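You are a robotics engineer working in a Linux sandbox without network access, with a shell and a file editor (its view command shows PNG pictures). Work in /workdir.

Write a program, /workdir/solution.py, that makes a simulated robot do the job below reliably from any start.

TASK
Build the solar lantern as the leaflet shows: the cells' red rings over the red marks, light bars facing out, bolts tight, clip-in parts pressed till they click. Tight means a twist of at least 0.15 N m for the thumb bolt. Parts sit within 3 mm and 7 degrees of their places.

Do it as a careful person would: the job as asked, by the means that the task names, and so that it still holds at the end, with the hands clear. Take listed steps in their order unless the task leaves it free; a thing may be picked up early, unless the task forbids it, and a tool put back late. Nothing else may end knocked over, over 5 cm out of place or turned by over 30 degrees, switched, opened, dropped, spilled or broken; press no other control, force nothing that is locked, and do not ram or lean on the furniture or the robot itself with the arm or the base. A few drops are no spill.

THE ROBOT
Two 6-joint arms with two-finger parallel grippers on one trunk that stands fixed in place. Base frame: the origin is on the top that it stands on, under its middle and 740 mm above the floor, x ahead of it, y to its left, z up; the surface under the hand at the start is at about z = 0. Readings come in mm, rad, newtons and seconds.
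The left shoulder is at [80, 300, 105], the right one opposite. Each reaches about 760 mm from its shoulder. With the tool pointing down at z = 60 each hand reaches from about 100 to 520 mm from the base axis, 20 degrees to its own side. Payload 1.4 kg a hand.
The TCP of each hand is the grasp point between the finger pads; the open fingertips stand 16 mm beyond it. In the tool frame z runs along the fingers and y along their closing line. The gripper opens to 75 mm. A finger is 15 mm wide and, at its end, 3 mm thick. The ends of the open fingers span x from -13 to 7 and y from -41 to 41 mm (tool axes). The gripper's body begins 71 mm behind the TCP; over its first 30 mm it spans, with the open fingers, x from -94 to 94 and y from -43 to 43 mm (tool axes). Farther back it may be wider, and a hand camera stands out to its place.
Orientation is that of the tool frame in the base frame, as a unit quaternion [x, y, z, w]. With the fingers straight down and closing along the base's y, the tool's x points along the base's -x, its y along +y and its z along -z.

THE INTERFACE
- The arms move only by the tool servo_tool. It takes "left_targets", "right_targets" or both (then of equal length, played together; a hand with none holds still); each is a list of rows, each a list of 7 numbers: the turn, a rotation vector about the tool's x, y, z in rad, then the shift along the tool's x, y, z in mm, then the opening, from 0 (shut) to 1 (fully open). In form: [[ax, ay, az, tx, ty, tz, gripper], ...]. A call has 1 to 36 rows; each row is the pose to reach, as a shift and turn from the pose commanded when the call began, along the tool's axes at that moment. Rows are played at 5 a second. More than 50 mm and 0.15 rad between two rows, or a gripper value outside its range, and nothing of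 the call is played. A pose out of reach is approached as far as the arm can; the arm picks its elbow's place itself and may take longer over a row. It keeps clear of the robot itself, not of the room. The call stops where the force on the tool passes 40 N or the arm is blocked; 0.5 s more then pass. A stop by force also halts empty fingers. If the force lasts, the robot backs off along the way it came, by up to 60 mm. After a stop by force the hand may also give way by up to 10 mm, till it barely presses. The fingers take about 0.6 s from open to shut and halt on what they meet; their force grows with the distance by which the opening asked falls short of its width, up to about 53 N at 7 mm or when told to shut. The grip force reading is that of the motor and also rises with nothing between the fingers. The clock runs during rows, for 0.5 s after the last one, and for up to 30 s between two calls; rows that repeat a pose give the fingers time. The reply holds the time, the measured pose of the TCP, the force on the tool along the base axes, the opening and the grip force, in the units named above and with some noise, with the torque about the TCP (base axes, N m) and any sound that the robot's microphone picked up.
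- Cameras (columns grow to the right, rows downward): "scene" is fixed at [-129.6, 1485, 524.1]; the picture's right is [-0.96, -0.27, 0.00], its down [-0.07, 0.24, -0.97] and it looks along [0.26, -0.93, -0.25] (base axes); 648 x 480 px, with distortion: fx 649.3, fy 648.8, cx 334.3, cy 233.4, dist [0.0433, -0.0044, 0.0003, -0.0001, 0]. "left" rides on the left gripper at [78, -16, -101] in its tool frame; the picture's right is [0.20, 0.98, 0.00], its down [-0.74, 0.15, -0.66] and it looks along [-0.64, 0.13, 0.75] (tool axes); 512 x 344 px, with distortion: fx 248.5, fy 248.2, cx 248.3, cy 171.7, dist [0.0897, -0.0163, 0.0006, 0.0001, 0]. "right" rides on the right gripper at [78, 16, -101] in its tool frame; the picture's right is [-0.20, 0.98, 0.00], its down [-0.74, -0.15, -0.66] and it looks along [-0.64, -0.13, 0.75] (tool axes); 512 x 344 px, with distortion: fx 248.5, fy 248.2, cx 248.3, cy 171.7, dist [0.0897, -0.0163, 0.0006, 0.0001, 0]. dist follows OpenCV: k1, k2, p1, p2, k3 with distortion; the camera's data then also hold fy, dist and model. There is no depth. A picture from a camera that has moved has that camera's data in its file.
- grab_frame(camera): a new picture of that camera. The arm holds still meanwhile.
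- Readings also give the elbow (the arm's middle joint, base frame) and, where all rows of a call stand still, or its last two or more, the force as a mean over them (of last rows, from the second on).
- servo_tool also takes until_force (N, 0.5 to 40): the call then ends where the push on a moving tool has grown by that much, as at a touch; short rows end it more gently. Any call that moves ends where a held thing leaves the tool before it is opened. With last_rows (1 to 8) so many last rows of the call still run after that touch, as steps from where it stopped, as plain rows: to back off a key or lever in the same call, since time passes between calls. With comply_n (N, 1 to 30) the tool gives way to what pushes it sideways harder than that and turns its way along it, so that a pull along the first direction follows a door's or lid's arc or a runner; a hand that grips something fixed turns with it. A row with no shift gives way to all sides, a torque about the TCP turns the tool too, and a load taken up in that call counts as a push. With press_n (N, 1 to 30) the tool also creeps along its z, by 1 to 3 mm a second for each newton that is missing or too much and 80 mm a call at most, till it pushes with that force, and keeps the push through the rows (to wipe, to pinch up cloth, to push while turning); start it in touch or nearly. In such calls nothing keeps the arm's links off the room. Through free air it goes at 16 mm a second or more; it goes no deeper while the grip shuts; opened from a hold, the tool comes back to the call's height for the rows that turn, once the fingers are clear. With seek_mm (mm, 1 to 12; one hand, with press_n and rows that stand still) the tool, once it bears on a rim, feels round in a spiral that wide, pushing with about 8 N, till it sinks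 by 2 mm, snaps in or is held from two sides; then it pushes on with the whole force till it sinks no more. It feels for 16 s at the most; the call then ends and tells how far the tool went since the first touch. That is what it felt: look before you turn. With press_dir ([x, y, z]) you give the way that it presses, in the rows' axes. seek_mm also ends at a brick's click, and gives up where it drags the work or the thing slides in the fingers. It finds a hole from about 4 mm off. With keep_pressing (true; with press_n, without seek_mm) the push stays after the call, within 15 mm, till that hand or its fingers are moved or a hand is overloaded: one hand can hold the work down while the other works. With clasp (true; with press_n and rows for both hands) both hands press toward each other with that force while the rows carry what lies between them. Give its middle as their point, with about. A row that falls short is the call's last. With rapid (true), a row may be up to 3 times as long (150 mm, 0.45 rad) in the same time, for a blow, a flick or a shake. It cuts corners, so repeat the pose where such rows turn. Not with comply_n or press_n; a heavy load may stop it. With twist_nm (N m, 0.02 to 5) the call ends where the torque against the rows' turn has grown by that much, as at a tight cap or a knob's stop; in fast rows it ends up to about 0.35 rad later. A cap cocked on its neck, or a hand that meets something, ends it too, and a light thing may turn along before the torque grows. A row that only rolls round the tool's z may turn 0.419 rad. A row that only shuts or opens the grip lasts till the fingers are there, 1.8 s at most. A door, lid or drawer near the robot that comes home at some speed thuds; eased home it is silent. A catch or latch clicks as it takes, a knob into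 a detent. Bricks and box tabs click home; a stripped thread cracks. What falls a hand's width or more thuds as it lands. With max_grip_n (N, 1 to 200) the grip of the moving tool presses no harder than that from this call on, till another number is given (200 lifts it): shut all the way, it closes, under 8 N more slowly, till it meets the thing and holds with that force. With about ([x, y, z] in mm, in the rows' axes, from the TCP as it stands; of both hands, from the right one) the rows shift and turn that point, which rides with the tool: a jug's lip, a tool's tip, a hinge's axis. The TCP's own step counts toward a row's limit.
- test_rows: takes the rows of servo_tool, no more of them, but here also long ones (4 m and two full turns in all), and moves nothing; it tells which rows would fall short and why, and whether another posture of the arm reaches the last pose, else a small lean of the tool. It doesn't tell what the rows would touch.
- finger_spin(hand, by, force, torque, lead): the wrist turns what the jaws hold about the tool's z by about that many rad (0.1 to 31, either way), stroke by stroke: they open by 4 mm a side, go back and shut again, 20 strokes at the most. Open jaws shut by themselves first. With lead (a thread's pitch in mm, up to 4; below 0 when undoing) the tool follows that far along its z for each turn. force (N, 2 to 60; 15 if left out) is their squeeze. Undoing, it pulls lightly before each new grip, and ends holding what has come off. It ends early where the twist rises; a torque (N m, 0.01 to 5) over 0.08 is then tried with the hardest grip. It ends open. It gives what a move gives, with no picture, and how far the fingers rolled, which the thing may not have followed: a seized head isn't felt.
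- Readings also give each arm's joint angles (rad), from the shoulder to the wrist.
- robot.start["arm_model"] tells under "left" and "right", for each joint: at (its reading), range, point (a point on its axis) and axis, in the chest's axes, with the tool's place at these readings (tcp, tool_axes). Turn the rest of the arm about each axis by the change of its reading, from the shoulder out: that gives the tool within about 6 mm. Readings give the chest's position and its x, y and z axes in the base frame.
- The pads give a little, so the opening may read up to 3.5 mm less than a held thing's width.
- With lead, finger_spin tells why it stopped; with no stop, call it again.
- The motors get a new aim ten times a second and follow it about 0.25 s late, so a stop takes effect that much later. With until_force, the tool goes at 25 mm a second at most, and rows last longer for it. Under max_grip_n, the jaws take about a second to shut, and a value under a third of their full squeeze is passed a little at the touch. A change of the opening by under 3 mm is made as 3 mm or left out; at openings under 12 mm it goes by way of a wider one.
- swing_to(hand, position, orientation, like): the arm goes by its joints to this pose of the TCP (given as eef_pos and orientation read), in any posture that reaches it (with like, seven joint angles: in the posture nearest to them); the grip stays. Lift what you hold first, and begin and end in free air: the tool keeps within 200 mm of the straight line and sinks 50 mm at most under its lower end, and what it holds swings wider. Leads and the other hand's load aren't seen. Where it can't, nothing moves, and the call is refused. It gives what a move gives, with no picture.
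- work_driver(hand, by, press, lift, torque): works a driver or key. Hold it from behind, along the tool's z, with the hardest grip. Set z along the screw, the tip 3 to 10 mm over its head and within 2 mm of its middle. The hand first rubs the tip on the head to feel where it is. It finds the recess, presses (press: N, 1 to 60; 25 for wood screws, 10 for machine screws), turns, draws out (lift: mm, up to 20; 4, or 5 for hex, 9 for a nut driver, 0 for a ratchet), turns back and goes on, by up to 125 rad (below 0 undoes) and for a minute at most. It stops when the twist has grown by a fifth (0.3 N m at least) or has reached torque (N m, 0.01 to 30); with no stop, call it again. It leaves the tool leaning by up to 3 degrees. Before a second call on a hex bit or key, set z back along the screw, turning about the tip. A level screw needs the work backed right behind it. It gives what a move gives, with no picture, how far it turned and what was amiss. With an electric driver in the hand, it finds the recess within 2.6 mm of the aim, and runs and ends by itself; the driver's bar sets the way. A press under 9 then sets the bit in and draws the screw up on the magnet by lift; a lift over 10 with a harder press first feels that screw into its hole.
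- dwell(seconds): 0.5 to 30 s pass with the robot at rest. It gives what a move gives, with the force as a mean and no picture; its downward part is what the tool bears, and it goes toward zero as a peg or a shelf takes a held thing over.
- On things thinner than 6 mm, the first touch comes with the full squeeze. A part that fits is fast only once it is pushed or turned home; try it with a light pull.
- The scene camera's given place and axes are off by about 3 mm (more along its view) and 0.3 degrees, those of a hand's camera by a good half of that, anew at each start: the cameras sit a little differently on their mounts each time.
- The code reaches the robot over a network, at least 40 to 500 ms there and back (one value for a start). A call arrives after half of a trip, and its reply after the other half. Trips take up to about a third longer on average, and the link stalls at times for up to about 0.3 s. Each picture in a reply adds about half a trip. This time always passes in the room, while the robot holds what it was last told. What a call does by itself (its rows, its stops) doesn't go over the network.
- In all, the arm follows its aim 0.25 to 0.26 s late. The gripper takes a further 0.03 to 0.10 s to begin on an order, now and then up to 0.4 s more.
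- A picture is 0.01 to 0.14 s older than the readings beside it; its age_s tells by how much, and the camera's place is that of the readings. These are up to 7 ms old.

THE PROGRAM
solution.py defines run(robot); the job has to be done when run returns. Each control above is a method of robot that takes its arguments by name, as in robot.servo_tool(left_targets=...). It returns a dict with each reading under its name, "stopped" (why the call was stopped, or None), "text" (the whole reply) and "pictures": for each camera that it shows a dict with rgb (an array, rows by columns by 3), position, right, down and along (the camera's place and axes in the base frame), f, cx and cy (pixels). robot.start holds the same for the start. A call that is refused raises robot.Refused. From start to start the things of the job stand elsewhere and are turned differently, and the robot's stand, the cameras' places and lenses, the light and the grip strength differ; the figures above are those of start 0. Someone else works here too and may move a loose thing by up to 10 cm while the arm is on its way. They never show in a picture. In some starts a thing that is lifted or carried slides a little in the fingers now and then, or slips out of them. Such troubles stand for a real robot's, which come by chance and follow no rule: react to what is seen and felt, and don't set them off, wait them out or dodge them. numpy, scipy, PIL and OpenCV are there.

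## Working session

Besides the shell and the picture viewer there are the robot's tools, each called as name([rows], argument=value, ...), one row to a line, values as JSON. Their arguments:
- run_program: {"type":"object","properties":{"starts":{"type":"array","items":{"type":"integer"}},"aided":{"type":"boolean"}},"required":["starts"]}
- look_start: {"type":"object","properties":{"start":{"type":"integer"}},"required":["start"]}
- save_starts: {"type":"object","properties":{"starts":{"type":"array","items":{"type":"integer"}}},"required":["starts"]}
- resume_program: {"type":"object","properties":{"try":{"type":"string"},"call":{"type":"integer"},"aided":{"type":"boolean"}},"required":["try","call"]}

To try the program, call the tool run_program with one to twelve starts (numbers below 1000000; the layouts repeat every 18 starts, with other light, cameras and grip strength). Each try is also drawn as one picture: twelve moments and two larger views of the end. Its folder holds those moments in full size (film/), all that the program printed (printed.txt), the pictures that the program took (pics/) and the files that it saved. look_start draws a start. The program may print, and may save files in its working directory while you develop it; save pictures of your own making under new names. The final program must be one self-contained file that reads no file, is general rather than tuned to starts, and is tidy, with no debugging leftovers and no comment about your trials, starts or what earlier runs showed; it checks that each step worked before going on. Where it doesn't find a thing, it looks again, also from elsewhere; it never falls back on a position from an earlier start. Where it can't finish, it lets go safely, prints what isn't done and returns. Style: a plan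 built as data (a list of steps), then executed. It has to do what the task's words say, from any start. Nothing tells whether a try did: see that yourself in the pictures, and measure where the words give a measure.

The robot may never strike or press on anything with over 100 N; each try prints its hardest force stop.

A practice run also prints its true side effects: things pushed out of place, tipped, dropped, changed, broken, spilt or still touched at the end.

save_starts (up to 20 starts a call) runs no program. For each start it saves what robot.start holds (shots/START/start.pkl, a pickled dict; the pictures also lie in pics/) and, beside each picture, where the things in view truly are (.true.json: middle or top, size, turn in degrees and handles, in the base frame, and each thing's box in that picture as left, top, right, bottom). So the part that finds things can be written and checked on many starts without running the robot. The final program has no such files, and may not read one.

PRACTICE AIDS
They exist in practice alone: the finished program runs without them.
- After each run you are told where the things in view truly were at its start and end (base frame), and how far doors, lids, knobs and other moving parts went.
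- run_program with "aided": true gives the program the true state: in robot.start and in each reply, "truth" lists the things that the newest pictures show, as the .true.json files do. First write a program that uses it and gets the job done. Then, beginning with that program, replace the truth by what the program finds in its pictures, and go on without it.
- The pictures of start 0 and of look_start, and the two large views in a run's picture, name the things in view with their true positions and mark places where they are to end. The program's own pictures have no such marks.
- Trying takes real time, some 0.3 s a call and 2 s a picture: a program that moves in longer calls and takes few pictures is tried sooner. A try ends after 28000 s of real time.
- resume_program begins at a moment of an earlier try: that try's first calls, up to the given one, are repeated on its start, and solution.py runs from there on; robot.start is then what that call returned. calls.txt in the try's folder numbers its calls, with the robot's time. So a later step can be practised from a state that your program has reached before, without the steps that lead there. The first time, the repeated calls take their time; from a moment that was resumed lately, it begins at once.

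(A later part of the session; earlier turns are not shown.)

```bash
cd /workdir; cat src/85_build.py src/90_run.py
```

```text
# ---------------------------------------------------------------- the build

CORE_PLAY = spread_of(0.08, 0.08, 0, 0.15, 0.15, 0.8)
TALL_KINDS = ('bar', 'pillar', 'bolt', 'handle')  # they cannot be left standing on the bench


class Builder(Hands):
    def __init__(self, robot):
        super().__init__(robot)
        self.foot = self.one('foot')
        self.placed = {'foot': (self.foot, UPRIGHT)}
        self.setbacks = Counter()

    def lose(self, thing):
        super().lose(thing)
        self.placed = {name: entry for name, entry in self.placed.items() if entry[0] is not thing or thing is self.foot}

    def seat_of(self, step):
        """A cell is turned so that its ring comes over the mark in its pocket."""
        turned = step.kind == 'cell' and any(x < CELL_X and y == step.seat[1, 3] for x, y in self.marks)
        return step.seat @ HALF_TURN if turned else step.seat

    def goal(self, step):
        host, seat = self.placed[step.host]
        return host.pose() @ inv(seat) @ self.seat_of(step)

    def anchors(self, step):
        names = dict.fromkeys(['foot', 'deck', 'roof', step.host])
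        return [self.placed[name][0] for name in names if name in self.placed and self.placed[name][0].kind != 'bolt']

    def see_lantern(self, view, step):
        """Follows the lantern by the parts of it that matter for a step."""
        self.foot.loosen(level_doubt(self.foot.pose(), 0.6, 0.02, 0.02, 0.5))
        anchors = self.anchors(step)
        if anchors[-1].kind == 'core':
            anchors[-1].loosen(CORE_PLAY)
        before = view.scene(self.foot, [thing for thing in self.things if self.root_of(thing) is not self.foot])[1:]
        plain = any(view.shows(apply(thing.pose(), thing.shape.skin), before).mean() > 0.6 for thing in anchors)
        for shaken in (0, 1):
            self.foot.loosen(shaken * level_doubt(self.foot.pose(), 6, 0.02, 0.02, 5))
            scores = [score for thing in anchors for score in [self.eyes.observe(view, thing, 0.42)] if score is not None]
            if not plain or max(scores, default=1) > 0.42:
                return
        self.lose(self.foot)
        raise Setback('the lantern is not where it was')

    def rate_sites(self, steps):
        """Poses for the foot, with the costs of doing the steps there."""
        lantern = self.family(self.foot)
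        places = [(x, y) for x in range(150, 431, 28) for y in range(-180, 331, 34)]
        sites, costs = free_spots(self.room(*lantern), self.foot.shape, UPRIGHT, places, range(0, 360, 20))
        keep = np.argsort(costs + norm(sites[:, :2, 3] - (230, 0)) / 40)[:360]
        sites, costs = np.r_[[self.foot.pose()], sites[keep]], np.r_[0, costs[keep]]
        spans = cdist(sites[:, :2, 3], [arm.base[:2, 3] for arm in self.arms])
        costs += (np.maximum(200 - spans, 0) / 4 + np.maximum(spans - 520, 0) / 12).sum(1)
        scene = [(thing.shape, inv(self.foot.pose()) @ thing.pose()) for thing in lantern]
        gone = list(lantern)
        for step in (step for step in steps if isinstance(step, Step)):
            part = next((thing for thing in self.things if thing.kind == step.kind and thing not in gone), None)
            gone.append(part)
            if part.known and step.kind not in ('knob', 'core', 'globe', 'disc', 'pillar'):
                grasps, least = some_grasps(step.kind), np.inf
                pick = Pick(self.room(*gone), step.kind, part.pose(), self.lift_of(part))
                for arm in self.arms:
                    picks = end_costs(pick, arm, grasps)
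                    if step.kind in ('stopper', 'handle'):
                        rest = lying(part.shape, LAYS.get(step.kind, part.looks.rests)[0])
                        picks = np.minimum(picks, REGRASP + table_grasps(arm, step.kind, grasps, rest))
                    if step.kind != 'stopper':
                        picks = np.minimum(picks, HANDOVER)
                    least = np.minimum(least, spot_costs(arm, step.kind, grasps, grasps.cost + picks, sites, self.seat_of(step),
                                                         scene, step.entry + 12, min(step.drop, 16)))
                costs = costs + np.minimum(least, 40)
            scene = scene + [(part.shape, step.seat)]
        return sites, costs

    def set_down(self, part, goal):
        """Moves a part to another place on the bench."""
        place = Place(self.room(*self.family(part)), part.kind, [goal], 22, 0)
        move = plan_move(self.arms, grasps_of(part.kind), self.pick_of(part), place)
        if not move:
            return False
        self.take(part, move)
        self.lay_down(move)
        return True

    def lay_down(self, move):
        arm, part = move.arm, move.arm.held
        goal = move.place.tool @ inv(move.hold)
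        goal = goal @ nearest_twin(part.kind, goal, move.place.tool @ part.local)
        if not self.travel(arm, arm.joints_for(raised(goal @ inv(part.local), 22))):
            raise Setback(f'no way to lay the {part.kind} down')
        self.see_held(self.snap(arm), part)
        arm.slide_to(raised(goal @ inv(part.local), 4), 6)
        arm.slide_to(raised(goal @ inv(part.local), -1.5), 2, free=False)
        part.lay(settled(part.shape, part.pose()), 2, 3)
        part.tried = []
        self.let_go(arm, move.place.opening, move.back)
        self.see_lying(self.snap(arm), part)

    def put_aside(self, arm):
        """Lays what a hand holds on a free spot of the bench, in a way that its grip allows."""
        part, room = arm.held, self.room(*self.family(arm.held))
        ways = [*LAYS.get(part.kind, ()), *part.looks.rests, UPRIGHT]
        for (clear, drop), way in itertools.product(((18, 0), (10, 6), (6, 24)), ways + [way @ HALF_TURN for way in ways]):
            lay = lying(part.shape, way)
            frames, costs = free_spots(room, part.shape, lay, SPARE_PLACES, range(0, 360, 30), clear)
            rows = np.argsort(costs + norm(frames[:, :2, 3] - arm.base[:2, 3] - (260, 0)) / 150)
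            for batch in np.array_split(frames[rows[:240]], 4) if len(rows) > 4 else ():
                move = self.plan_held(arm, Place(room, part.kind, batch @ lay, 22 + drop, drop))
                if move:
                    return self.lay_down(move)
        raise Trouble(f'there is no place to put the {part.kind} down')

    def free_hands(self):
        for arm in self.arms:
            if arm.held:
                self.put_aside(arm)

    def stand_foot(self, steps):
        self.free_hands()
        if self.shove(self.foot):
            raise Setback('the foot had to be pushed')
        sites, costs = self.rate_sites(steps)
        costs[0] -= 4
        for row in np.argsort(costs)[:12]:
            if row == 0 or self.set_down(self.foot, sites[row]):
                return

    def relay(self, part, step, direct):
        """Lays a part down elsewhere or on another face, so that a hand can take it the way that its step needs.

        If that cannot be done directly, the part is first laid where more grasps are possible."""
        grasps = some_grasps(part.kind)
        pick, place = self.pick_of(part), self.place_of(step, part)
        picks, places = (np.array([grasps.cost + end_costs(end, arm, grasps) for arm in self.arms]) for end in (pick, place))
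        lays = [lying(part.shape, way) for way in LAYS.get(part.kind, part.looks.rests[:1])]
        if direct:
            return any(self.set_down(part, goal) for goal in self.waystations(part, grasps, lays, picks, places, place))
        onward = np.full(len(grasps.cost), np.inf)
        for lay in lays:
            last = table_grasps(self.arms[0], part.kind, grasps, settled(part.shape, lay)) + places.min(0)
            onward = np.minimum(onward, table_grasps(self.arms[0], part.kind, grasps, lay) + last.min())
        now = settled(part.shape, pose(part.pose()[:3, :3]))
        onward[np.isfinite(picks).any(0)] = np.inf
        return any(self.set_down(part, goal) for goal in self.waystations(part, grasps, [now], picks, [grasps.cost + onward] * 2))

    def waystations(self, part, grasps, lays, picks, places, place=None):
        """Poses on the bench that suit both the grasps that bring a part and those that take it on, the best first."""
        room, options = self.room(part), []
        for number, lay in enumerate(lays):
            frames, costs = free_spots(room, part.shape, lay, SPARE_PLACES, range(0, 360, 30), 18)
            rows = np.argsort(costs + norm(frames[:, :2, 3] - part.middle()[:2]) / 300)[:360]
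            frames, costs = frames[rows], costs[rows] + number ** 2
            for end, way in ((picks, lay), (places, settled(part.shape, lay))):
                costs += np.min([spot_costs(arm, part.kind, grasps, own, frames, way, [], 22)
                                 for arm, own in zip(self.arms, end)], 0)
            options += [(cost, frame @ lay) for cost, frame in zip(costs, frames) if np.isfinite(cost)]
        for _, goal in sorted(options, key=lambda option: option[0])[:40]:
            pick = Pick(room, part.kind, settled(part.shape, goal), 22)
            onward = grasps._replace(cost=np.min(places, 0))
            if plan_move(self.arms, onward, pick, place):
                yield goal

    def shove(self, part):
        """Pushes or rakes a part that no hand can take to where one can. Tells whether it did."""
        room, grasps = self.room(part), some_grasps(part.kind)
        if part.parent or plan_move(self.arms, grasps, self.pick_of(part), None):
            return False
        for start, stroke, goal in shoves(part.shape, part.pose()):
            cost, arm, tool, _ = self.plan_touch(start + EZ)
            tools = raised(tool, 6), shift(*stroke) @ raised(tool, 6)
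            if (cost + reach_costs(arm, tools[1]) < np.inf and room.gaps(skin_balls(part.shape, raised(goal, 1))[None], floor=False) > 8
                    and room.arm_gaps(arm, arm.joints_for(np.linspace(*tools, 4)), 0.0).min() > 3
                    and plan_move(self.arms, grasps, Pick(room, part.kind, goal, 22), None, 12)
                    and self.travel(arm, arm.joints_for(raised(tool, 14)), 0)):
                arm.slide_to(tools[0], 3)
                arm.slide_to(tools[1], 5, free=False)
                arm.slide_to(raised(shift(*-4 * unit(stroke)) @ arm.hand.pose(), 30), 8)
                part.local = goal
                self.lose(part)
                return True
        return False

    def place_of(self, step, part):
        return Place(self.room(part), step.kind, [self.goal(step)], step.entry + 12, step.drop)

    def plan_step(self, step):
        """The best part for a step and the way to bring it; a part that has left its holder comes first."""
        parts = [part for part in self.things if part.kind == step.kind and not part.built]
        if not any(part.known for part in parts) and not any(self.locate(self.root_of(part)) for part in parts):
            raise Trouble(f'the {step.kind} is not to be found')
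        parts = [part for part in parts if part.known]
        parts = [part for part in parts if self.root_of(part).kind not in SEATS] or parts
        best = parts[0], None
        for part in parts:
            limit = best[1].cost - 0.5 if best[1] else np.inf
            move = plan_move(self.arms, grasps_of(step.kind), self.pick_of(part), self.place_of(step, part), limit)
            best = (part, move) if move else best
        return best

    def plan_giving(self, part, step):
        """A way to take a part so that it comes to its place by being handed over once, or else twice."""
        pick, place = self.pick_of(part), self.place_of(step, part)
        gives, takes = ({arm: grasps_for(end, arm, part.kind) for arm in self.arms} for end in (pick, place))
        for twice, arm in itertools.product((False, True), self.arms):
            onward = giving_grasps(arm.other, part.kind, takes[arm]) if twice else takes[arm.other]
            for row, _ in meetings(self.room(part), arm, part.kind, gives[arm], onward)[:3]:
                move = plan_move([arm], Grasps(*[column[[row]] for column in gives[arm]]), pick, None)
                if move:
                    return move
        return None

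    def pass_on(self, arm, step):
        """Gets a held part into a grip that suits its step, by handing it over once or twice. Gives the move, or None."""
        part, place = arm.held, self.place_of(step, arm.held)
        move = self.hand_over(arm, grasps_for(place, arm.other, part.kind), place)
        if not move:
            takes = grasps_for(place, arm, part.kind)
            move = self.hand_over(arm, giving_grasps(arm.other, part.kind, takes)) and self.hand_over(arm.other, takes, place)
        return move

    def fetch(self, step):
        """Gets a part for a step into a hand, in a grip that suits the step. Gives the move."""
        for arm in self.arms:
            if arm.held and arm.held.kind == step.kind:
                arm.chances -= 1
                move = arm.chances >= 0 and self.plan_held(arm, self.place_of(step, arm.held))
                move = move or (step.kind in TALL_KINDS and self.pass_on(arm, step))
                if move:
                    return move
                break
        for _ in range(7):
            self.free_hands()
            part, move = self.plan_step(step)
            if move:
                self.take(part, move)
                return move
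            if self.relay(part, step, direct=True):
                continue
            move = self.plan_giving(part, step)
            if move:
                self.take(part, move)
                move = self.pass_on(move.arm, step)
                if move:
                    return move
            elif part.tried:
                part.tried = []
            elif not (self.relay(part, step, direct=False) or self.shove(part)):
                break
        raise Trouble(f'no hand can bring the {step.kind} to its place')

    def do(self, step):
        if isinstance(step, Tighten):
            Screwing(self, step).run()
        else:
            Fitting(self, step, self.fetch(step)).run()

    def recover(self):
        """Looks for whatever has been lost."""
        for thing in self.things:
            if not thing.known and thing.parent is None and not thing.sought:
                self.locate(thing)
                thing.sought = True
        if not self.foot.known and not self.locate(self.foot):
            raise Trouble('the foot is not to be found')

    def attempt(self, name, action, *arguments):
        """Tells whether an action went through without a setback."""
        if self.setbacks[name] > 8:
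            raise Trouble(f'{name} failed time after time')
        try:
            self.recover()
            action(*arguments)
        except Setback as setback:
            print(f'{name}: {setback}; trying again', flush=True)
            self.setbacks[name] += 1
            return False
        return True

    def undone(self, plan):
        return [step for step in plan if step.name not in self.placed]

    def build(self, plan):
        self.survey()
        while not self.attempt('standing the foot', self.stand_foot, plan):
            pass
        while steps := self.undone(plan):
            self.attempt(steps[0].name, self.do, steps[0])

    def stand_back(self):
        """Lays down what the hands still hold, and takes them clear."""
        for arm in self.arms:
            with contextlib.suppress(Setback, Trouble):
                if arm.held:
                    self.put_aside(arm)
        for arm in 2 * self.arms:
            with contextlib.suppress(Setback):
                self.park(arm)
def run(robot):
    builder = Builder(robot)
    try:
        builder.build(PLAN)
    except (Trouble, Setback, robot.Refused) as trouble:
        print(f'Stopped: {trouble}')
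    builder.stand_back()
    undone = [step.name for step in builder.undone(PLAN)]
    print('Not done: ' + ', '.join(undone) if undone else 'The lantern is built.')
```

```bash
cd /workdir; cat src/65_grasps.py src/67_meetings.py src/75_hands.py
```

```text
# ---------------------------------------------------------------- where and how a part is gripped

Pinch = namedtuple('Pinch', 'at axis width cost pitch', defaults=(0.0, 6))
PINCHES = {
    'foot': [Pinch((x, 0, 7), EY, 56, abs(x) / 20) for x in (-30, 0, 30)],
    'cell': [Pinch((0, 0, 3.5), EX, 65), Pinch((0, 0, 0), EY, 18.4, 2)],
    'board': [Pinch((0, 0, 7.5), EX, 13), Pinch((0, 0, 7.5), EY, 13, 0.5)],
    'deck': [Pinch((x, 0, 11), EY, 56, abs(x) / 12) for x in (-25, 0, 25)],
    'stopper': [Pinch((0, 0, 10), EY, 20, pitch=3), Pinch((0, 0, 10), EX, 12, pitch=12)],
    'knob': [Pinch((0, 0, 9), EY, 15.4)],
    'core': [Pinch((0, 0, z), EY, 29.4) for z in (20, 29)],
    'bar': [Pinch((0, 0, z), axis, width, cost + (47 - z) / 25) for z in (30, 39, 47)
            for axis, width, cost in ((EX, 12, 0), (EY, 3, 1))] + [Pinch((0, 0, 14), EX, 12, 1.5)],
    'globe': [Pinch((0, 0, z), EY, 49.2) for z in (42, 60)],
    'disc': [Pinch((0, 0, 13), EY, 49)],
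    'pillar': [Pinch((0, 0, z), EY, 14) for z in (45, 60, 75)],
    'roof': [Pinch((x, 0, 8), EY, 56, abs(x) / 12) for x in (-25, 0, 25)],
    'bolt': [Pinch((0, 0, 134), EY, 22)] + [Pinch((0, 0, z), EY, 5, 1.5) for z in (60, 85, 110)],
    'panel': [Pinch((0, 0, 2), EY, 44), Pinch((0, 0, 2), EX, 66, 1)],
    'handle': [Pinch((0, 0, 35), EZ, 9.5), Pinch((0, 0, 35), EY, 12.2)]
              + [Pinch((x, 0, 18), EX, 11.4, 2) for x in (-41.5, 41.5)],
}
PAD = np.array([(x, 0, z) for z in np.arange(-12.5, TIP, 1.5) for x in np.arange(-19, 7, 1.5)
                if x > np.interp(-z, -FINGER[:, 0], FINGER[:, 1])])
HAND_EYE = np.array([78.0, 0.0, -101.0])  # about where a hand has its camera, which cannot follow a flat part edge-on
Grasps = namedtuple('Grasps', 'tool at width back cost')
Option = namedtuple('Option', 'cost tool opening extra')
Move = namedtuple('Move', 'cost arm hold width back pick place')


def twins_of(kind):
    """The turns that leave a part as it is."""
    return spin(2, np.arange(0, 360, 360 / (LOOKS[kind].turns or 24)) * DEG)


def some_twins(kind):
    return twins_of(kind)[::1 if LOOKS[kind].turns else 3]


def nearest_twin(kind, place, like):
    """Of those turns, the one that makes a part's pose most like another."""
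    wanted = place[:3, :3].T @ like[:3, :3]
    return max(twins_of(kind), key=lambda twin: np.trace(twin[:3, :3].T @ wanted))


@functools.cache
def grasps_of(kind):
    """Tool poses in a part's frame. Each has the place and width of its grip, and how far to back off to be clear."""
    shape, found = SHAPES[kind], []
    hands = {pinch.width: hand_balls(1, pinch.width + 4) for pinch in PINCHES[kind]}
    leans = [(pinch, angle) for pinch in PINCHES[kind] for angle in range(0, 360, pinch.pitch)]
    reaches = (1.5, 3, 5, 9, 15) + (0.4,) * (kind in FACES)
    for (pinch, angle), reach in itertools.product(leans, reaches):
        across = EZ if pinch.axis[2] == 0 else EY
        along = -turn(pinch.axis * angle * DEG) @ across
        for way in (1, -1) if LOOKS[kind].turns % 2 else (1,):
            tool = pose(np.c_[np.cross(way * pinch.axis, along), way * pinch.axis, along], pinch.at - along * (TIP - reach))
            balls = carried(tool, hands[pinch.width])
            gaps = shape.distance(balls[:, :3]) - balls[:, 3]
            if (gaps < np.where(balls[:, 3] > 15, 2, 0.5)).any():
                continue
            sides = [shape.distance(apply(tool, PAD + side * EY * (pinch.width / 2 - 0.7))) < 0 for side in (-1, 1)]
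            touched = PAD[sides[0] & sides[1]]
            if len(touched) < 6:
                continue
            local = apply(inv(tool), shape.skin)
            between = local[(np.abs(local[:, 1]) < pinch.width / 2 + 8) & (np.abs(local[:, 0] + 5) < 22), 2]
            back = TIP + 14 - max(np.r_[between, TIP - reach].min(), -35)
            cost = pinch.cost + 9 / np.sqrt(touched.var(0).sum()) + 1.5 / np.clip(reach, 0.7, 7) + 0.5 * (1 + along[2])
            if kind in FACES and abs(unit(apply(tool, HAND_EYE) - shape.middle) @ FACES[kind]) < 0.36:
                cost += 2.5
            found.append((tool, pinch.at, pinch.width, back, cost + 1.5 * max(1.9 - gaps.min(), 0)))
    return Grasps(*map(np.array, zip(*found)))


def reach_costs(arm, *stages):
    """The cost of an arm's passing through tool poses; infinite where it cannot."""
    room = np.min([joint_room(arm.joints_for(tools)) for tools in np.broadcast_arrays(*stages)], 0)
    return np.where(room > 0.005, 0.03 / (np.abs(room) + 0.012), np.inf)


def gap_costs(gaps, least):
    return np.where(gaps > least, 2.5 / (np.maximum(gaps - least, 0) + 1), np.inf)


def raised(tools, heights):
    out = tools + np.zeros(np.shape(heights) + (1, 1))
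    out[..., 2, 3] += heights
    return out


def backed(tools, lengths):
    out = tools.copy()
    out[..., :3, 3] -= tools[..., :3, 2] * np.asarray(lengths)[..., None]
    return out


class Pick:
    """The ways of taking a part from where it lies. Extra is the skew of the fingers against its faces.

    Ways that are like those of the moves already tried cost more."""

    def __init__(self, room, kind, place, lift, tried=()):
        self.room, self.lift = Room(room.clutter, room.scene + [(SHAPES[kind], place)]), lift
        self.without, self.tried = room, tried
        self.sunk = 2.2 * (kind in FACES)  # the fingers' ends may bear on what a flat part lies on
        self.twins = place @ twins_of(kind)
        self.extras = np.array([0, 8, -8, 16, -16] if LOOKS[kind].turns else [0])

    def survey(self, arm, grasps):
        """Tool poses and their costs without regard to collisions, by grasp, twin and extra."""
        pivots = np.array([shift(*apply(inv(tool), at)) for tool, at in zip(grasps.tool, grasps.at)])[:, None]
        skewed = grasps.tool[:, None] @ pivots @ spin(0, self.extras * DEG) @ np.linalg.inv(pivots)
        tools = self.twins[:, None] @ skewed[:, None]
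        costs = np.full(tools.shape[:3], np.inf)
        rows = (tools[..., 2, 2] < 0.2) & (tools[..., 2, 3] > 3)
        backs = np.broadcast_to(grasps.back[:, None, None], rows.shape)[rows]
        costs[rows] = reach_costs(arm, tools[rows], backed(tools[rows], backs), raised(tools[rows], self.lift))
        repeats = sum(np.exp(8 * ((tools * move.pick.tool)[..., :3, :3].sum((-1, -2)) - 3)) for move in self.tried if move.arm is arm)
        return tools, costs + np.where(repeats < 2.2, 3 * repeats, np.inf) + np.abs(self.extras) / 3 + (1 + tools[..., 2, 2])

    def check(self, arm, tools, widths, backs, _):
        """The costs of collisions and the openings to use."""
        costs, openings = np.full(len(tools), np.inf), widths.copy()
        joints = arm.joints_for(raised(tools, self.sunk))
        for slack, price in ((18, 0), (11, 0.5), (6, 2)):
            rows = np.flatnonzero(costs > price + 0.8)
            wide = np.minimum(widths[rows] + slack, FULL_OPENING)
            trial = price + gap_costs(self.room.arm_gaps(arm, joints[rows], wide), 0.8) if len(rows) else 0
            better = trial < costs[rows]
            costs[rows], openings[rows] = np.minimum(trial, costs[rows]), np.where(better, wide, openings[rows])
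        rows = np.flatnonzero(np.isfinite(costs))
        if len(rows):
            costs[rows[self.without.arm_gaps(arm, joints[rows], widths[rows] + 2) < 0]] = np.inf
        for share in (0.5, 1):
            for room, stage, wide in ((self.room, backed(tools, share * backs), openings),
                                      (self.without, raised(tools, share * self.lift), widths)):
                rows = np.flatnonzero(np.isfinite(costs))
                if len(rows):
                    costs[rows] += 0.4 * gap_costs(room.arm_gaps(arm, arm.joints_for(stage[rows]), wide[rows]), 0.8)
        return costs, openings


class Place:
    """The ways of lowering a part to one of some goals. Extra is the height over the goal at which it is let go."""

    def __init__(self, room, kind, goals, hover, drop):
        self.room, self.hover, self.kind = room, hover, kind
        self.twins = (np.array(goals)[:, None] @ twins_of(kind)).reshape(-1, 4, 4)
        self.extras = np.unique(np.linspace(0, drop, 4))

    def survey(self, arm, grasps):
        seated = self.twins @ grasps.tool[:, None]
        tools = raised(seated[:, :, None], self.extras)
        costs = np.full(tools.shape[:3], np.inf)
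        rows = (seated[..., 2, 2] < 0.2) & (seated[..., 2, 3] > -self.extras[-1])
        backs = np.broadcast_to(grasps.back[:, None], rows.shape)[rows]
        lowest = tools[rows][:, len(self.extras) // 2]
        costs[rows] = reach_costs(arm, raised(seated[rows], self.hover), lowest, backed(lowest, backs))[:, None]
        return tools, costs + 2 * self.extras / max(self.extras[-1], 1) + 2 * (1 + tools[..., 2, 2])

    def check(self, arm, tools, widths, backs, extras):
        costs, openings = np.full(len(tools), np.inf), widths.copy()
        widest = np.maximum(widths, 22 * (self.kind == 'bolt'))
        for slack, price in ((12, 0), (6, 0.5), (3.5, 1.5)):
            rows = np.flatnonzero(costs > price + 0.8)
            wide = np.minimum(widest[rows] + slack, FULL_OPENING)
            trial = price + gap_costs(self.room.arm_gaps(arm, arm.joints_for(tools[rows]), wide), 0.5) if len(rows) else 0
            better = trial < costs[rows]
            costs[rows], openings[rows] = np.minimum(trial, costs[rows]), np.where(better, wide, openings[rows])
        rows = np.flatnonzero(np.isfinite(costs))
        if len(rows):
            gaps = self.room.arm_gaps(arm, arm.joints_for(tools[rows]), np.maximum(widths[rows] - 2, 0))
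            costs[rows] += 1.2 * np.maximum(2.5 - gaps, 0)
        for share in (0.5, 1):
            for stage, wide in ((backed(tools, share * backs), openings), (raised(tools, share * (self.hover - extras)), widths)):
                rows = np.flatnonzero(np.isfinite(costs))
                if len(rows):
                    joints = np.nan_to_num(arm.joints_for(stage[rows]))
                    costs[rows] += 0.4 * gap_costs(self.room.arm_gaps(arm, joints, wide[rows]), 0.5)
        return costs, openings


def best_options(end, arm, grasps, rows, tools, costs, most=12):
    """For each of some grasps, its best way at one end of a move."""
    flat = costs[rows].reshape(len(rows), -1)
    chosen = [(k, column) for k, line in enumerate(flat)
              for column in spread_over(np.argsort(line)[:np.isfinite(line).sum()], most)]
    which, columns = np.array(chosen).T
    tools = tools[rows].reshape(len(rows), -1, 4, 4)[which, columns]
    extras = end.extras[columns % len(end.extras)]
    more, openings = end.check(arm, tools, grasps.width[rows][which], grasps.back[rows][which], extras)
    options = [Option(*values) for values in zip(flat[which, columns] + more, tools, openings, extras)]
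    return [min((option for option, owner in zip(options, which) if owner == k), key=lambda option: option.cost)
            for k in range(len(rows))]


def spread_over(values, most):
    return values[np.unique(np.linspace(0, len(values) - 1, most).astype(int))]


def cheap_rows(costs, most):
    """The rows of the least costs, and a spread of the other finite ones."""
    rows = np.argsort(costs)[:np.isfinite(costs).sum()]
    return np.r_[rows[:most // 4], spread_over(rows[most // 4:], most - most // 4)] if len(rows) > most else rows


def some_grasps(kind, most=800):
    grasps = grasps_of(kind)
    rows = np.random.default_rng(0).permutation(len(grasps.cost))[:most]
    return Grasps(*[column[rows] for column in grasps])


def end_costs(end, arm, grasps):
    """The cost of each grasp at one end of a move."""
    tools, costs = end.survey(arm, grasps)
    totals = costs.min((1, 2))
    rows = np.flatnonzero(np.isfinite(totals))
    if len(rows):
        totals[rows] = [option.cost for option in best_options(end, arm, grasps, rows, tools, costs, 4)]
    return totals


def spot_costs(arm, kind, grasps, costs, spots, seat, scene, hover, drop=0):
    """For each spot, the least cost of a grasp on a part that sits in a scene there. The grasps have their own costs."""
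    local = raised(seat @ some_twins(kind) @ grasps.tool[:, None], drop)
    which, twin = np.nonzero(np.isfinite(costs)[:, None] & (local[..., 2, 2] < 0.2))
    if not len(which):
        return np.full(len(spots), np.inf)
    local = local[which, twin]
    gaps = Room(None, scene).gaps(carried(local, hand_balls(arm.sign, grasps.width[which] + 6)))
    costs = costs[which] + gap_costs(gaps, 0.9) + 2 * (1 + local[:, 2, 2])
    rows = cheap_rows(costs, 100)
    tools = spots[:, None] @ local[rows]
    backs = backed(tools, grasps.back[which[rows]])
    reach = reach_costs(arm, tools, raised(tools, hover - drop), backs) + 4 * gap_costs(trunk_gaps(arm, backs), 10)
    return (costs[rows] + reach).min(1, initial=np.inf)


def plan_move(arms, grasps, pick, place, limit=np.inf):
    """The cheapest way for an arm to take a part and to put it down; either end may be None."""
    best = None
    for arm in arms:
        surveys = [end and end.survey(arm, grasps) for end in (pick, place)]
        bounds = grasps.cost + sum(survey[1].min((1, 2)) + 0.5 for survey in surveys if survey)
        order = np.argsort(bounds)
        for first in range(0, len(order), 16):
            rows = order[first:first + 16]
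            rows = rows[bounds[rows] < limit - 0.3]
            if not len(rows):
                break
            totals, ends = grasps.cost[rows], []
            for end, survey in zip((pick, place), surveys):
                options = np.full(len(rows), None)
                open_rows = np.flatnonzero(totals < limit)
                if end and len(open_rows):
                    for k, option in zip(open_rows, best_options(end, arm, grasps, rows[open_rows], *survey)):
                        options[k] = option
                        totals[k] += option.cost
                ends.append(options)
            k = np.argmin(totals)
            if totals[k] < limit:
                limit, row = totals[k], rows[k]
                best = Move(limit, arm, grasps.tool[row], grasps.width[row], grasps.back[row], ends[0][k], ends[1][k])
    return best


def plan_poke(room, arm, point):
    """The best tool pose for pressing down on a point with the shut fingers: cost, arm, pose and the touching spot."""
    heading, lean, side = np.meshgrid(np.arange(0, 360, 15), np.arange(-60, 61, 10), (0, 12, -12, 24, -24))
    tools = (spin(2, heading * DEG) @ spin(1, lean * DEG) @ spin(0, side * DEG) @ DOWN).reshape(-1, 4, 4)
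    tips = np.c_[0.5 - 5.5 * np.tanh(12 * tools[:, 2, 0]), -2.6 * np.tanh(12 * tools[:, 2, 1]), np.full(len(tools), TIP)]
    tools[:, :3, 3] = point - np.einsum('nij,nj->ni', tools[:, :3, :3], tips)
    costs = reach_costs(arm, tools, raised(tools, 14)) + 8 * (1 + tools[:, 2, 2]) + np.abs(side.ravel()) / 12
    rows = np.argsort(costs)[:min(150, np.isfinite(costs).sum())]
    if not len(rows):
        return np.inf, arm, DOWN, None
    costs = costs[rows] + gap_costs(room.arm_gaps(arm, arm.joints_for(raised(tools[rows], 6)), 0.0), 3)
    best = rows[np.argmin(costs)]
    return costs.min(), arm, tools[best], tips[best]
# ---------------------------------------------------------------- two hands on one part

def best_of(grasps, costs, most=36):
    """The cheapest of some grasps and a spread of the other possible ones, with these costs."""
    return Grasps(*[column[cheap_rows(costs, most)] for column in grasps._replace(cost=costs)])


def grasps_for(end, arm, kind):
    """Grasps that suit one end of a move."""
    grasps = some_grasps(kind, 5000 if isinstance(end, Pick) else 800)
    return best_of(grasps, grasps.cost + end_costs(end, arm, grasps))


def pair_costs(giver, kind, gives, takes):
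    """The taker's tool poses by grasp and twin, and their costs beside each of the giver's grasps."""
    tools = some_twins(kind) @ takes.tool[:, None]
    hands = hand_balls(giver.other.sign, takes.width[:, None] + 11)
    stages = np.array([carried(backed(tools, share * takes.back[:, None]), hands) for share in (0, 0.5)])
    costs = np.zeros((len(gives.cost),) + tools.shape[:2])
    for row, (tool, width) in enumerate(zip(gives.tool, gives.width)):
        balls = np.vstack([carried(backed(tool, back), hand_balls(giver.sign, width + 8)) for back in (0, 15)])
        costs[row] = 4 * gap_costs(Room(None, [(Balls(balls), UPRIGHT)]).gaps(stages, floor=False).min(0), 3)
    return tools, costs + gives.cost[:, None, None] + takes.cost[:, None]


def giving_grasps(giver, kind, takes):
    """Grasps from which the other hand can take a part by one of the given ones."""
    grasps = some_grasps(kind)
    gives = best_of(grasps, grasps.cost, 72)
    return best_of(gives, pair_costs(giver, kind, gives, takes)[1].min((1, 2), initial=np.inf))


def meetings(room, giver, kind, gives, takes):
    """Where a hand can hold a part out to the other, the best first: the number of its grasp and its joint readings."""
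    taker, joints = giver.other, some_postures(giver.sign)
    tools = giver.pose_at(joints)
    rows = (np.abs(tools[:, 2, 3] - 180) < 85) & (norm(tools[:, :2, 3] - (280, 0)) < 190)
    joints, tools = joints[rows], tools[rows]
    below = np.c_[tools[:, :2, 3], np.tile((50, 45), (len(tools), 1))]
    own = tools[:, 2, 3] / 150 + (FAR - room.gaps(below[:, None], floor=False)) / 25
    seen, pairs = pair_costs(giver, kind, gives, takes)
    found = []
    for give, take, twin in zip(*np.unravel_index(cheap_rows(pairs.ravel(), 45), pairs.shape)):
        others = tools @ inv(gives.tool[give]) @ seen[take, twin]
        rows = np.flatnonzero(others[:, 2, 2] < 0.1)
        costs = own[rows] + 4 * (reach_costs(giver, tools[rows], backed(tools[rows], gives.back[give]))
                                 + reach_costs(taker, others[rows], backed(others[rows], takes.back[take] + 15)))
        best = cheap_rows(costs, 24)
        if len(best):
            giving, taking = joints[rows[best]], taker.joints_for(others[rows[best]])
            load = skin_balls(SHAPES[kind], inv(gives.tool[give]))
            gaps = np.min([room.arm_gaps(giver, giving, gives.width[give], load), room.arm_gaps(taker, taking, takes.width[take]),
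                           ball_gaps(giver.link_balls(giving), taker.link_balls(taking)) - LINKS_APART - 30], 0)
            costs = costs[best] + pairs[give, take, twin] + 2 * gap_costs(gaps, 10)
            found.append((costs.min(), give, giving[np.argmin(costs)]))
    return [(give, joints) for cost, give, joints in sorted(found, key=lambda meeting: meeting[0]) if cost < np.inf]
# ---------------------------------------------------------------- taking and placing

SQUEEZE = {'globe': 20}
CREEP, SLIDE = spread_of(0.2, 0.05, 0.2, 0.1, 0.3, 0.1), spread_of(4, 0.2, 4, 0.5, 8, 0.5)
IN_GRIP = np.diag(1 / np.array([np.inf, 0.3, np.inf, 1 * DEG, np.inf, 1 * DEG]) ** 2)


class Hands(Bench):
    def root_of(self, thing):
        return self.root_of(thing.parent) if isinstance(thing.parent, Thing) else thing

    def lift_of(self, part):
        """How far a part has to rise to be well clear of what it sits in."""
        own = self.family(part)
        around = Room(None, [(each.shape, each.pose()) for each in self.family(self.root_of(part)) if each not in own])
        heights = np.arange(0, 150, 3.0)
        gaps = around.gaps(carried(raised(part.pose(), heights), skin_balls(part.shape, UPRIGHT)))
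        return 22 + heights[gaps < 2].max(initial=0)

    def pick_of(self, part):
        return Pick(self.room(*self.family(part)), part.kind, part.pose(), self.lift_of(part), part.tried)

    def check_on(self, view, part):
        """Makes sure by a picture that a loose part is where it was, unless a search has just found it at its old place."""
        root = self.root_of(part)
        root.loosen(level_doubt(root.pose(), 0.5, 0.05, 0.05, 0.5))
        below = own = self.see_lying(view, root) or 0
        if root is not part:
            own = self.eyes.observe(view, part, 0.4, 4 * IN_SEAT)
            own = (0.35 if own is None else own) + 0.12 * (below > 0.5)
        missing = root if 0 < below < 0.35 else part
        if own < 0.42 and (missing.last_seen is None or norm(missing.last_seen - missing.middle()) > 4):
            self.lose(missing)
            raise Setback(f'the {part.kind} is not where it was')
        if part.kind != 'foot' and self.read_details([view], part):
            raise Setback(f'the {part.kind} lies the other way round')

    def take(self, part, move):
        """Grips a part, then lifts it or has the other hand let go of it."""
        arm, pick = move.arm, move.pick
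        giver = arm.other if arm.other.held is part else None
        grasp = inv(part.pose()) @ pick.tool
        part.tried.append(move)
        if not self.travel(arm, arm.joints_for(backed(pick.tool, move.back)), pick.opening):
            raise Setback(f'no way to the {part.kind}')
        if giver:
            self.eyes.observe(self.snap(arm), part, 0.38)
        else:
            self.check_on(self.snap(arm), part)
        tool, lift = part.pose() @ grasp, self.lift_of(part)
        if not (self.reach_in(part, move, tool) and self.close_on(part, move)):
            arm.slide_to(backed(tool, move.back), 10)
            if not giver and len(part.tried) % 2:
                part.loosen(4 * IN_SEAT)
                self.check_on(self.snap(arm), part)
            elif not giver:
                self.lose(part)
            raise Setback(f'the fingers did not get hold of the {part.kind}')
        part.hang_on(arm.hand)
        part.last_seen = None
        self.align(part, arm, move.hold, grasp)
        arm.held, arm.held_width, arm.move, arm.hold, arm.chances = part, arm.width, move, inv(part.local), 2
        if giver:
            self.let_go(giver, giver.move.width + 8, giver.move.back)
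            self.park(giver)
        else:
            arm.slide_to(raised(arm.hand.pose(), lift), 10)
        self.see_held(self.snap(arm), part)

    def reach_in(self, part, move, tool):
        """Takes the open fingers to a pose, and onto what a flat part lies on. Tells whether nothing was in their way."""
        arm = move.arm
        arm.slide_to(backed(tool, move.back - 6))
        arm.slide_to(backed(tool, 5), 10)
        for most in (9, 5.5):
            miss = apply(inv(backed(tool, 5)), arm.hand.pose()[:3, 3])
            if norm(np.minimum(miss, (np.inf, np.inf, 0))) > most:
                return False
            arm.home_on(backed(tool, 5), 1.0, 1)
        beneath = self.room(part) if part.kind in FACES else Room(None, [])
        if beneath.gaps(carried(tool[None], [(0, side * move.width / 2, TIP, 2.5) for side in (-1, 1)]))[0] < 0:
            tool = raised(tool, -2)
        arm.slide_to(tool, 3, free=False)
        arm.home_on(tool, 1.4, 1)
        return True

    @staticmethod
    def close_on(part, move):
        """Shuts the fingers, and opens them again unless they halt at the part's width."""
        arm = move.arm
        arm.settle()
        arm.grip(0, SQUEEZE.get(part.kind, 200))
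        if -min(4.5, 0.7 * move.width) < arm.width - move.width < 2:
            return True
        arm.grip(move.pick.opening)
        return False

    def align(self, part, arm, hold, grasp):
        """The fingers centre a part and turn its faces their way."""
        wanted = inv(hold) @ nearest_twin(part.kind, inv(hold), inv(grasp))
        to_part = adjoint(inv(part.local))
        part.loosen(to_part @ spread_of(0.8, 4, 0.8, 8, 1.5, 5) @ to_part.T)
        to_tool = adjoint(wanted)
        self.belief.learn(part, arm.hand, wanted, to_tool.T @ IN_GRIP @ to_tool)

    @staticmethod
    def grip_of(arm):
        """A hand's grasp as it is now."""
        arm.hold = inv(arm.held.local)
        return Grasps(*[np.array([value]) for value in (arm.hold, EZ, arm.move.width, arm.move.back, 0.0)])

    def plan_held(self, arm, place):
        return plan_move([arm], self.grip_of(arm), None, place)

    def hand_over(self, giver, takes, place=None):
        """Has the other hand take a held part by one of some grasps. Gives that hand's move, or None."""
        part, taker = giver.held, giver.other
        for _, joints in meetings(self.room(part), giver, part.kind, self.grip_of(giver), takes)[:4]:
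            self.park(taker)
            if not self.travel(giver, joints):
                continue
            points = apply(part.pose(), spread_over(part.shape.skin, 30))
            second = self.view_of(taker, points, pitch=20, unlike=[giver.camera.pose()[:3, 3]], facing=part.facing())
            self.see_held(self.snap(giver), part, second)
            room, balls = self.room(part), giver.balls(giver.joints, giver.move.width + 8)
            balls[:, 3] += np.where(np.arange(len(balls)) < len(LINK_BALLS), LINKS_APART + 20, 1.5)
            room.scene.append((Balls(balls), UPRIGHT))
            pick = Pick(room, part.kind, part.pose(), 0, part.tried)
            pick.extras = pick.extras[:1]
            move = plan_move([taker], grasps_of(part.kind) if place else takes, pick, place)
            if move:
                self.take(part, move)
                return move
        return None

    def see_held(self, view, part, second=None):
        """Follows a held part, which may have slid between the fingers; the other hand may give a second view."""
        to_part = adjoint(inv(part.local))
        part.loosen(to_part @ CREEP @ to_part.T)
        slide = to_part @ SLIDE @ to_part.T
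        if (self.eyes.observe(view, part, 0.39, slide) or 0) > 0.45:
            turns = np.diag((1, 1, 1, 2, 2, 2))
            unseen = turns @ self.eyes.slack(part, view.camera(), 3, 2) @ turns
            slide = 2 * slide @ np.linalg.solve(unseen + slide, unseen)
        if second:
            self.eyes.observe(second, part, 0.38, 0.5 * slide)

    def see_lying(self, view, thing):
        """Follows a thing on the bench, which may have been nudged."""
        return self.eyes.observe(view, thing, 0.42, level_doubt(thing.pose(), 5, 0.05, 0.05, 4))

    @staticmethod
    def push(arm, force, point, rows=6):
        """Winds the arm up to press down with a force at a point in the tool's frame, then lets off."""
        start, wound = arm.aim, arm.give(arm.joints, -force * EZ, point)
        arm.play([start + wound * share for share in (*np.linspace(0, 1, rows + 1)[1:], 1, 1)])
        arm.play([arm.aim + (arm.joints - arm.aim) * share for share in (0.4, 0.7, 0.85)])

    @staticmethod
    def let_go(arm, opening, back):
        arm.held = None
        arm.play([arm.aim + (arm.joints - arm.aim) * 0.7])
        arm.grip(opening)
        if arm.width < opening - 2.5:  # the fingers press on something beside them
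            arm.grip(max(arm.width - 1.5, arm.held_width + 2))
        arm.slide_to(backed(arm.hand.pose(), back), 10)

    def plan_touch(self, point):
        return min((plan_poke(self.room(), arm, point) for arm in self.arms), key=lambda plan: plan[0])

    def poke(self, point, force):
        """Presses down on a point with the shut fingers' ends."""
        cost, arm, tool, tip = self.plan_touch(point)
        if cost == np.inf or not self.travel(arm, arm.joints_for(raised(tool, 14)), 0):
            return
        arm.slide_to(raised(tool, 4), 4)
        arm.home_on(raised(tool, 4), 0.7)
        arm.slide_to(raised(tool, -6), 2, free=False)
        self.push(arm, force, tip)
        arm.slide_to(raised(arm.hand.pose(), 16), 8)

    def clicks(self):
        return sum(arm.clicks for arm in self.arms)
```

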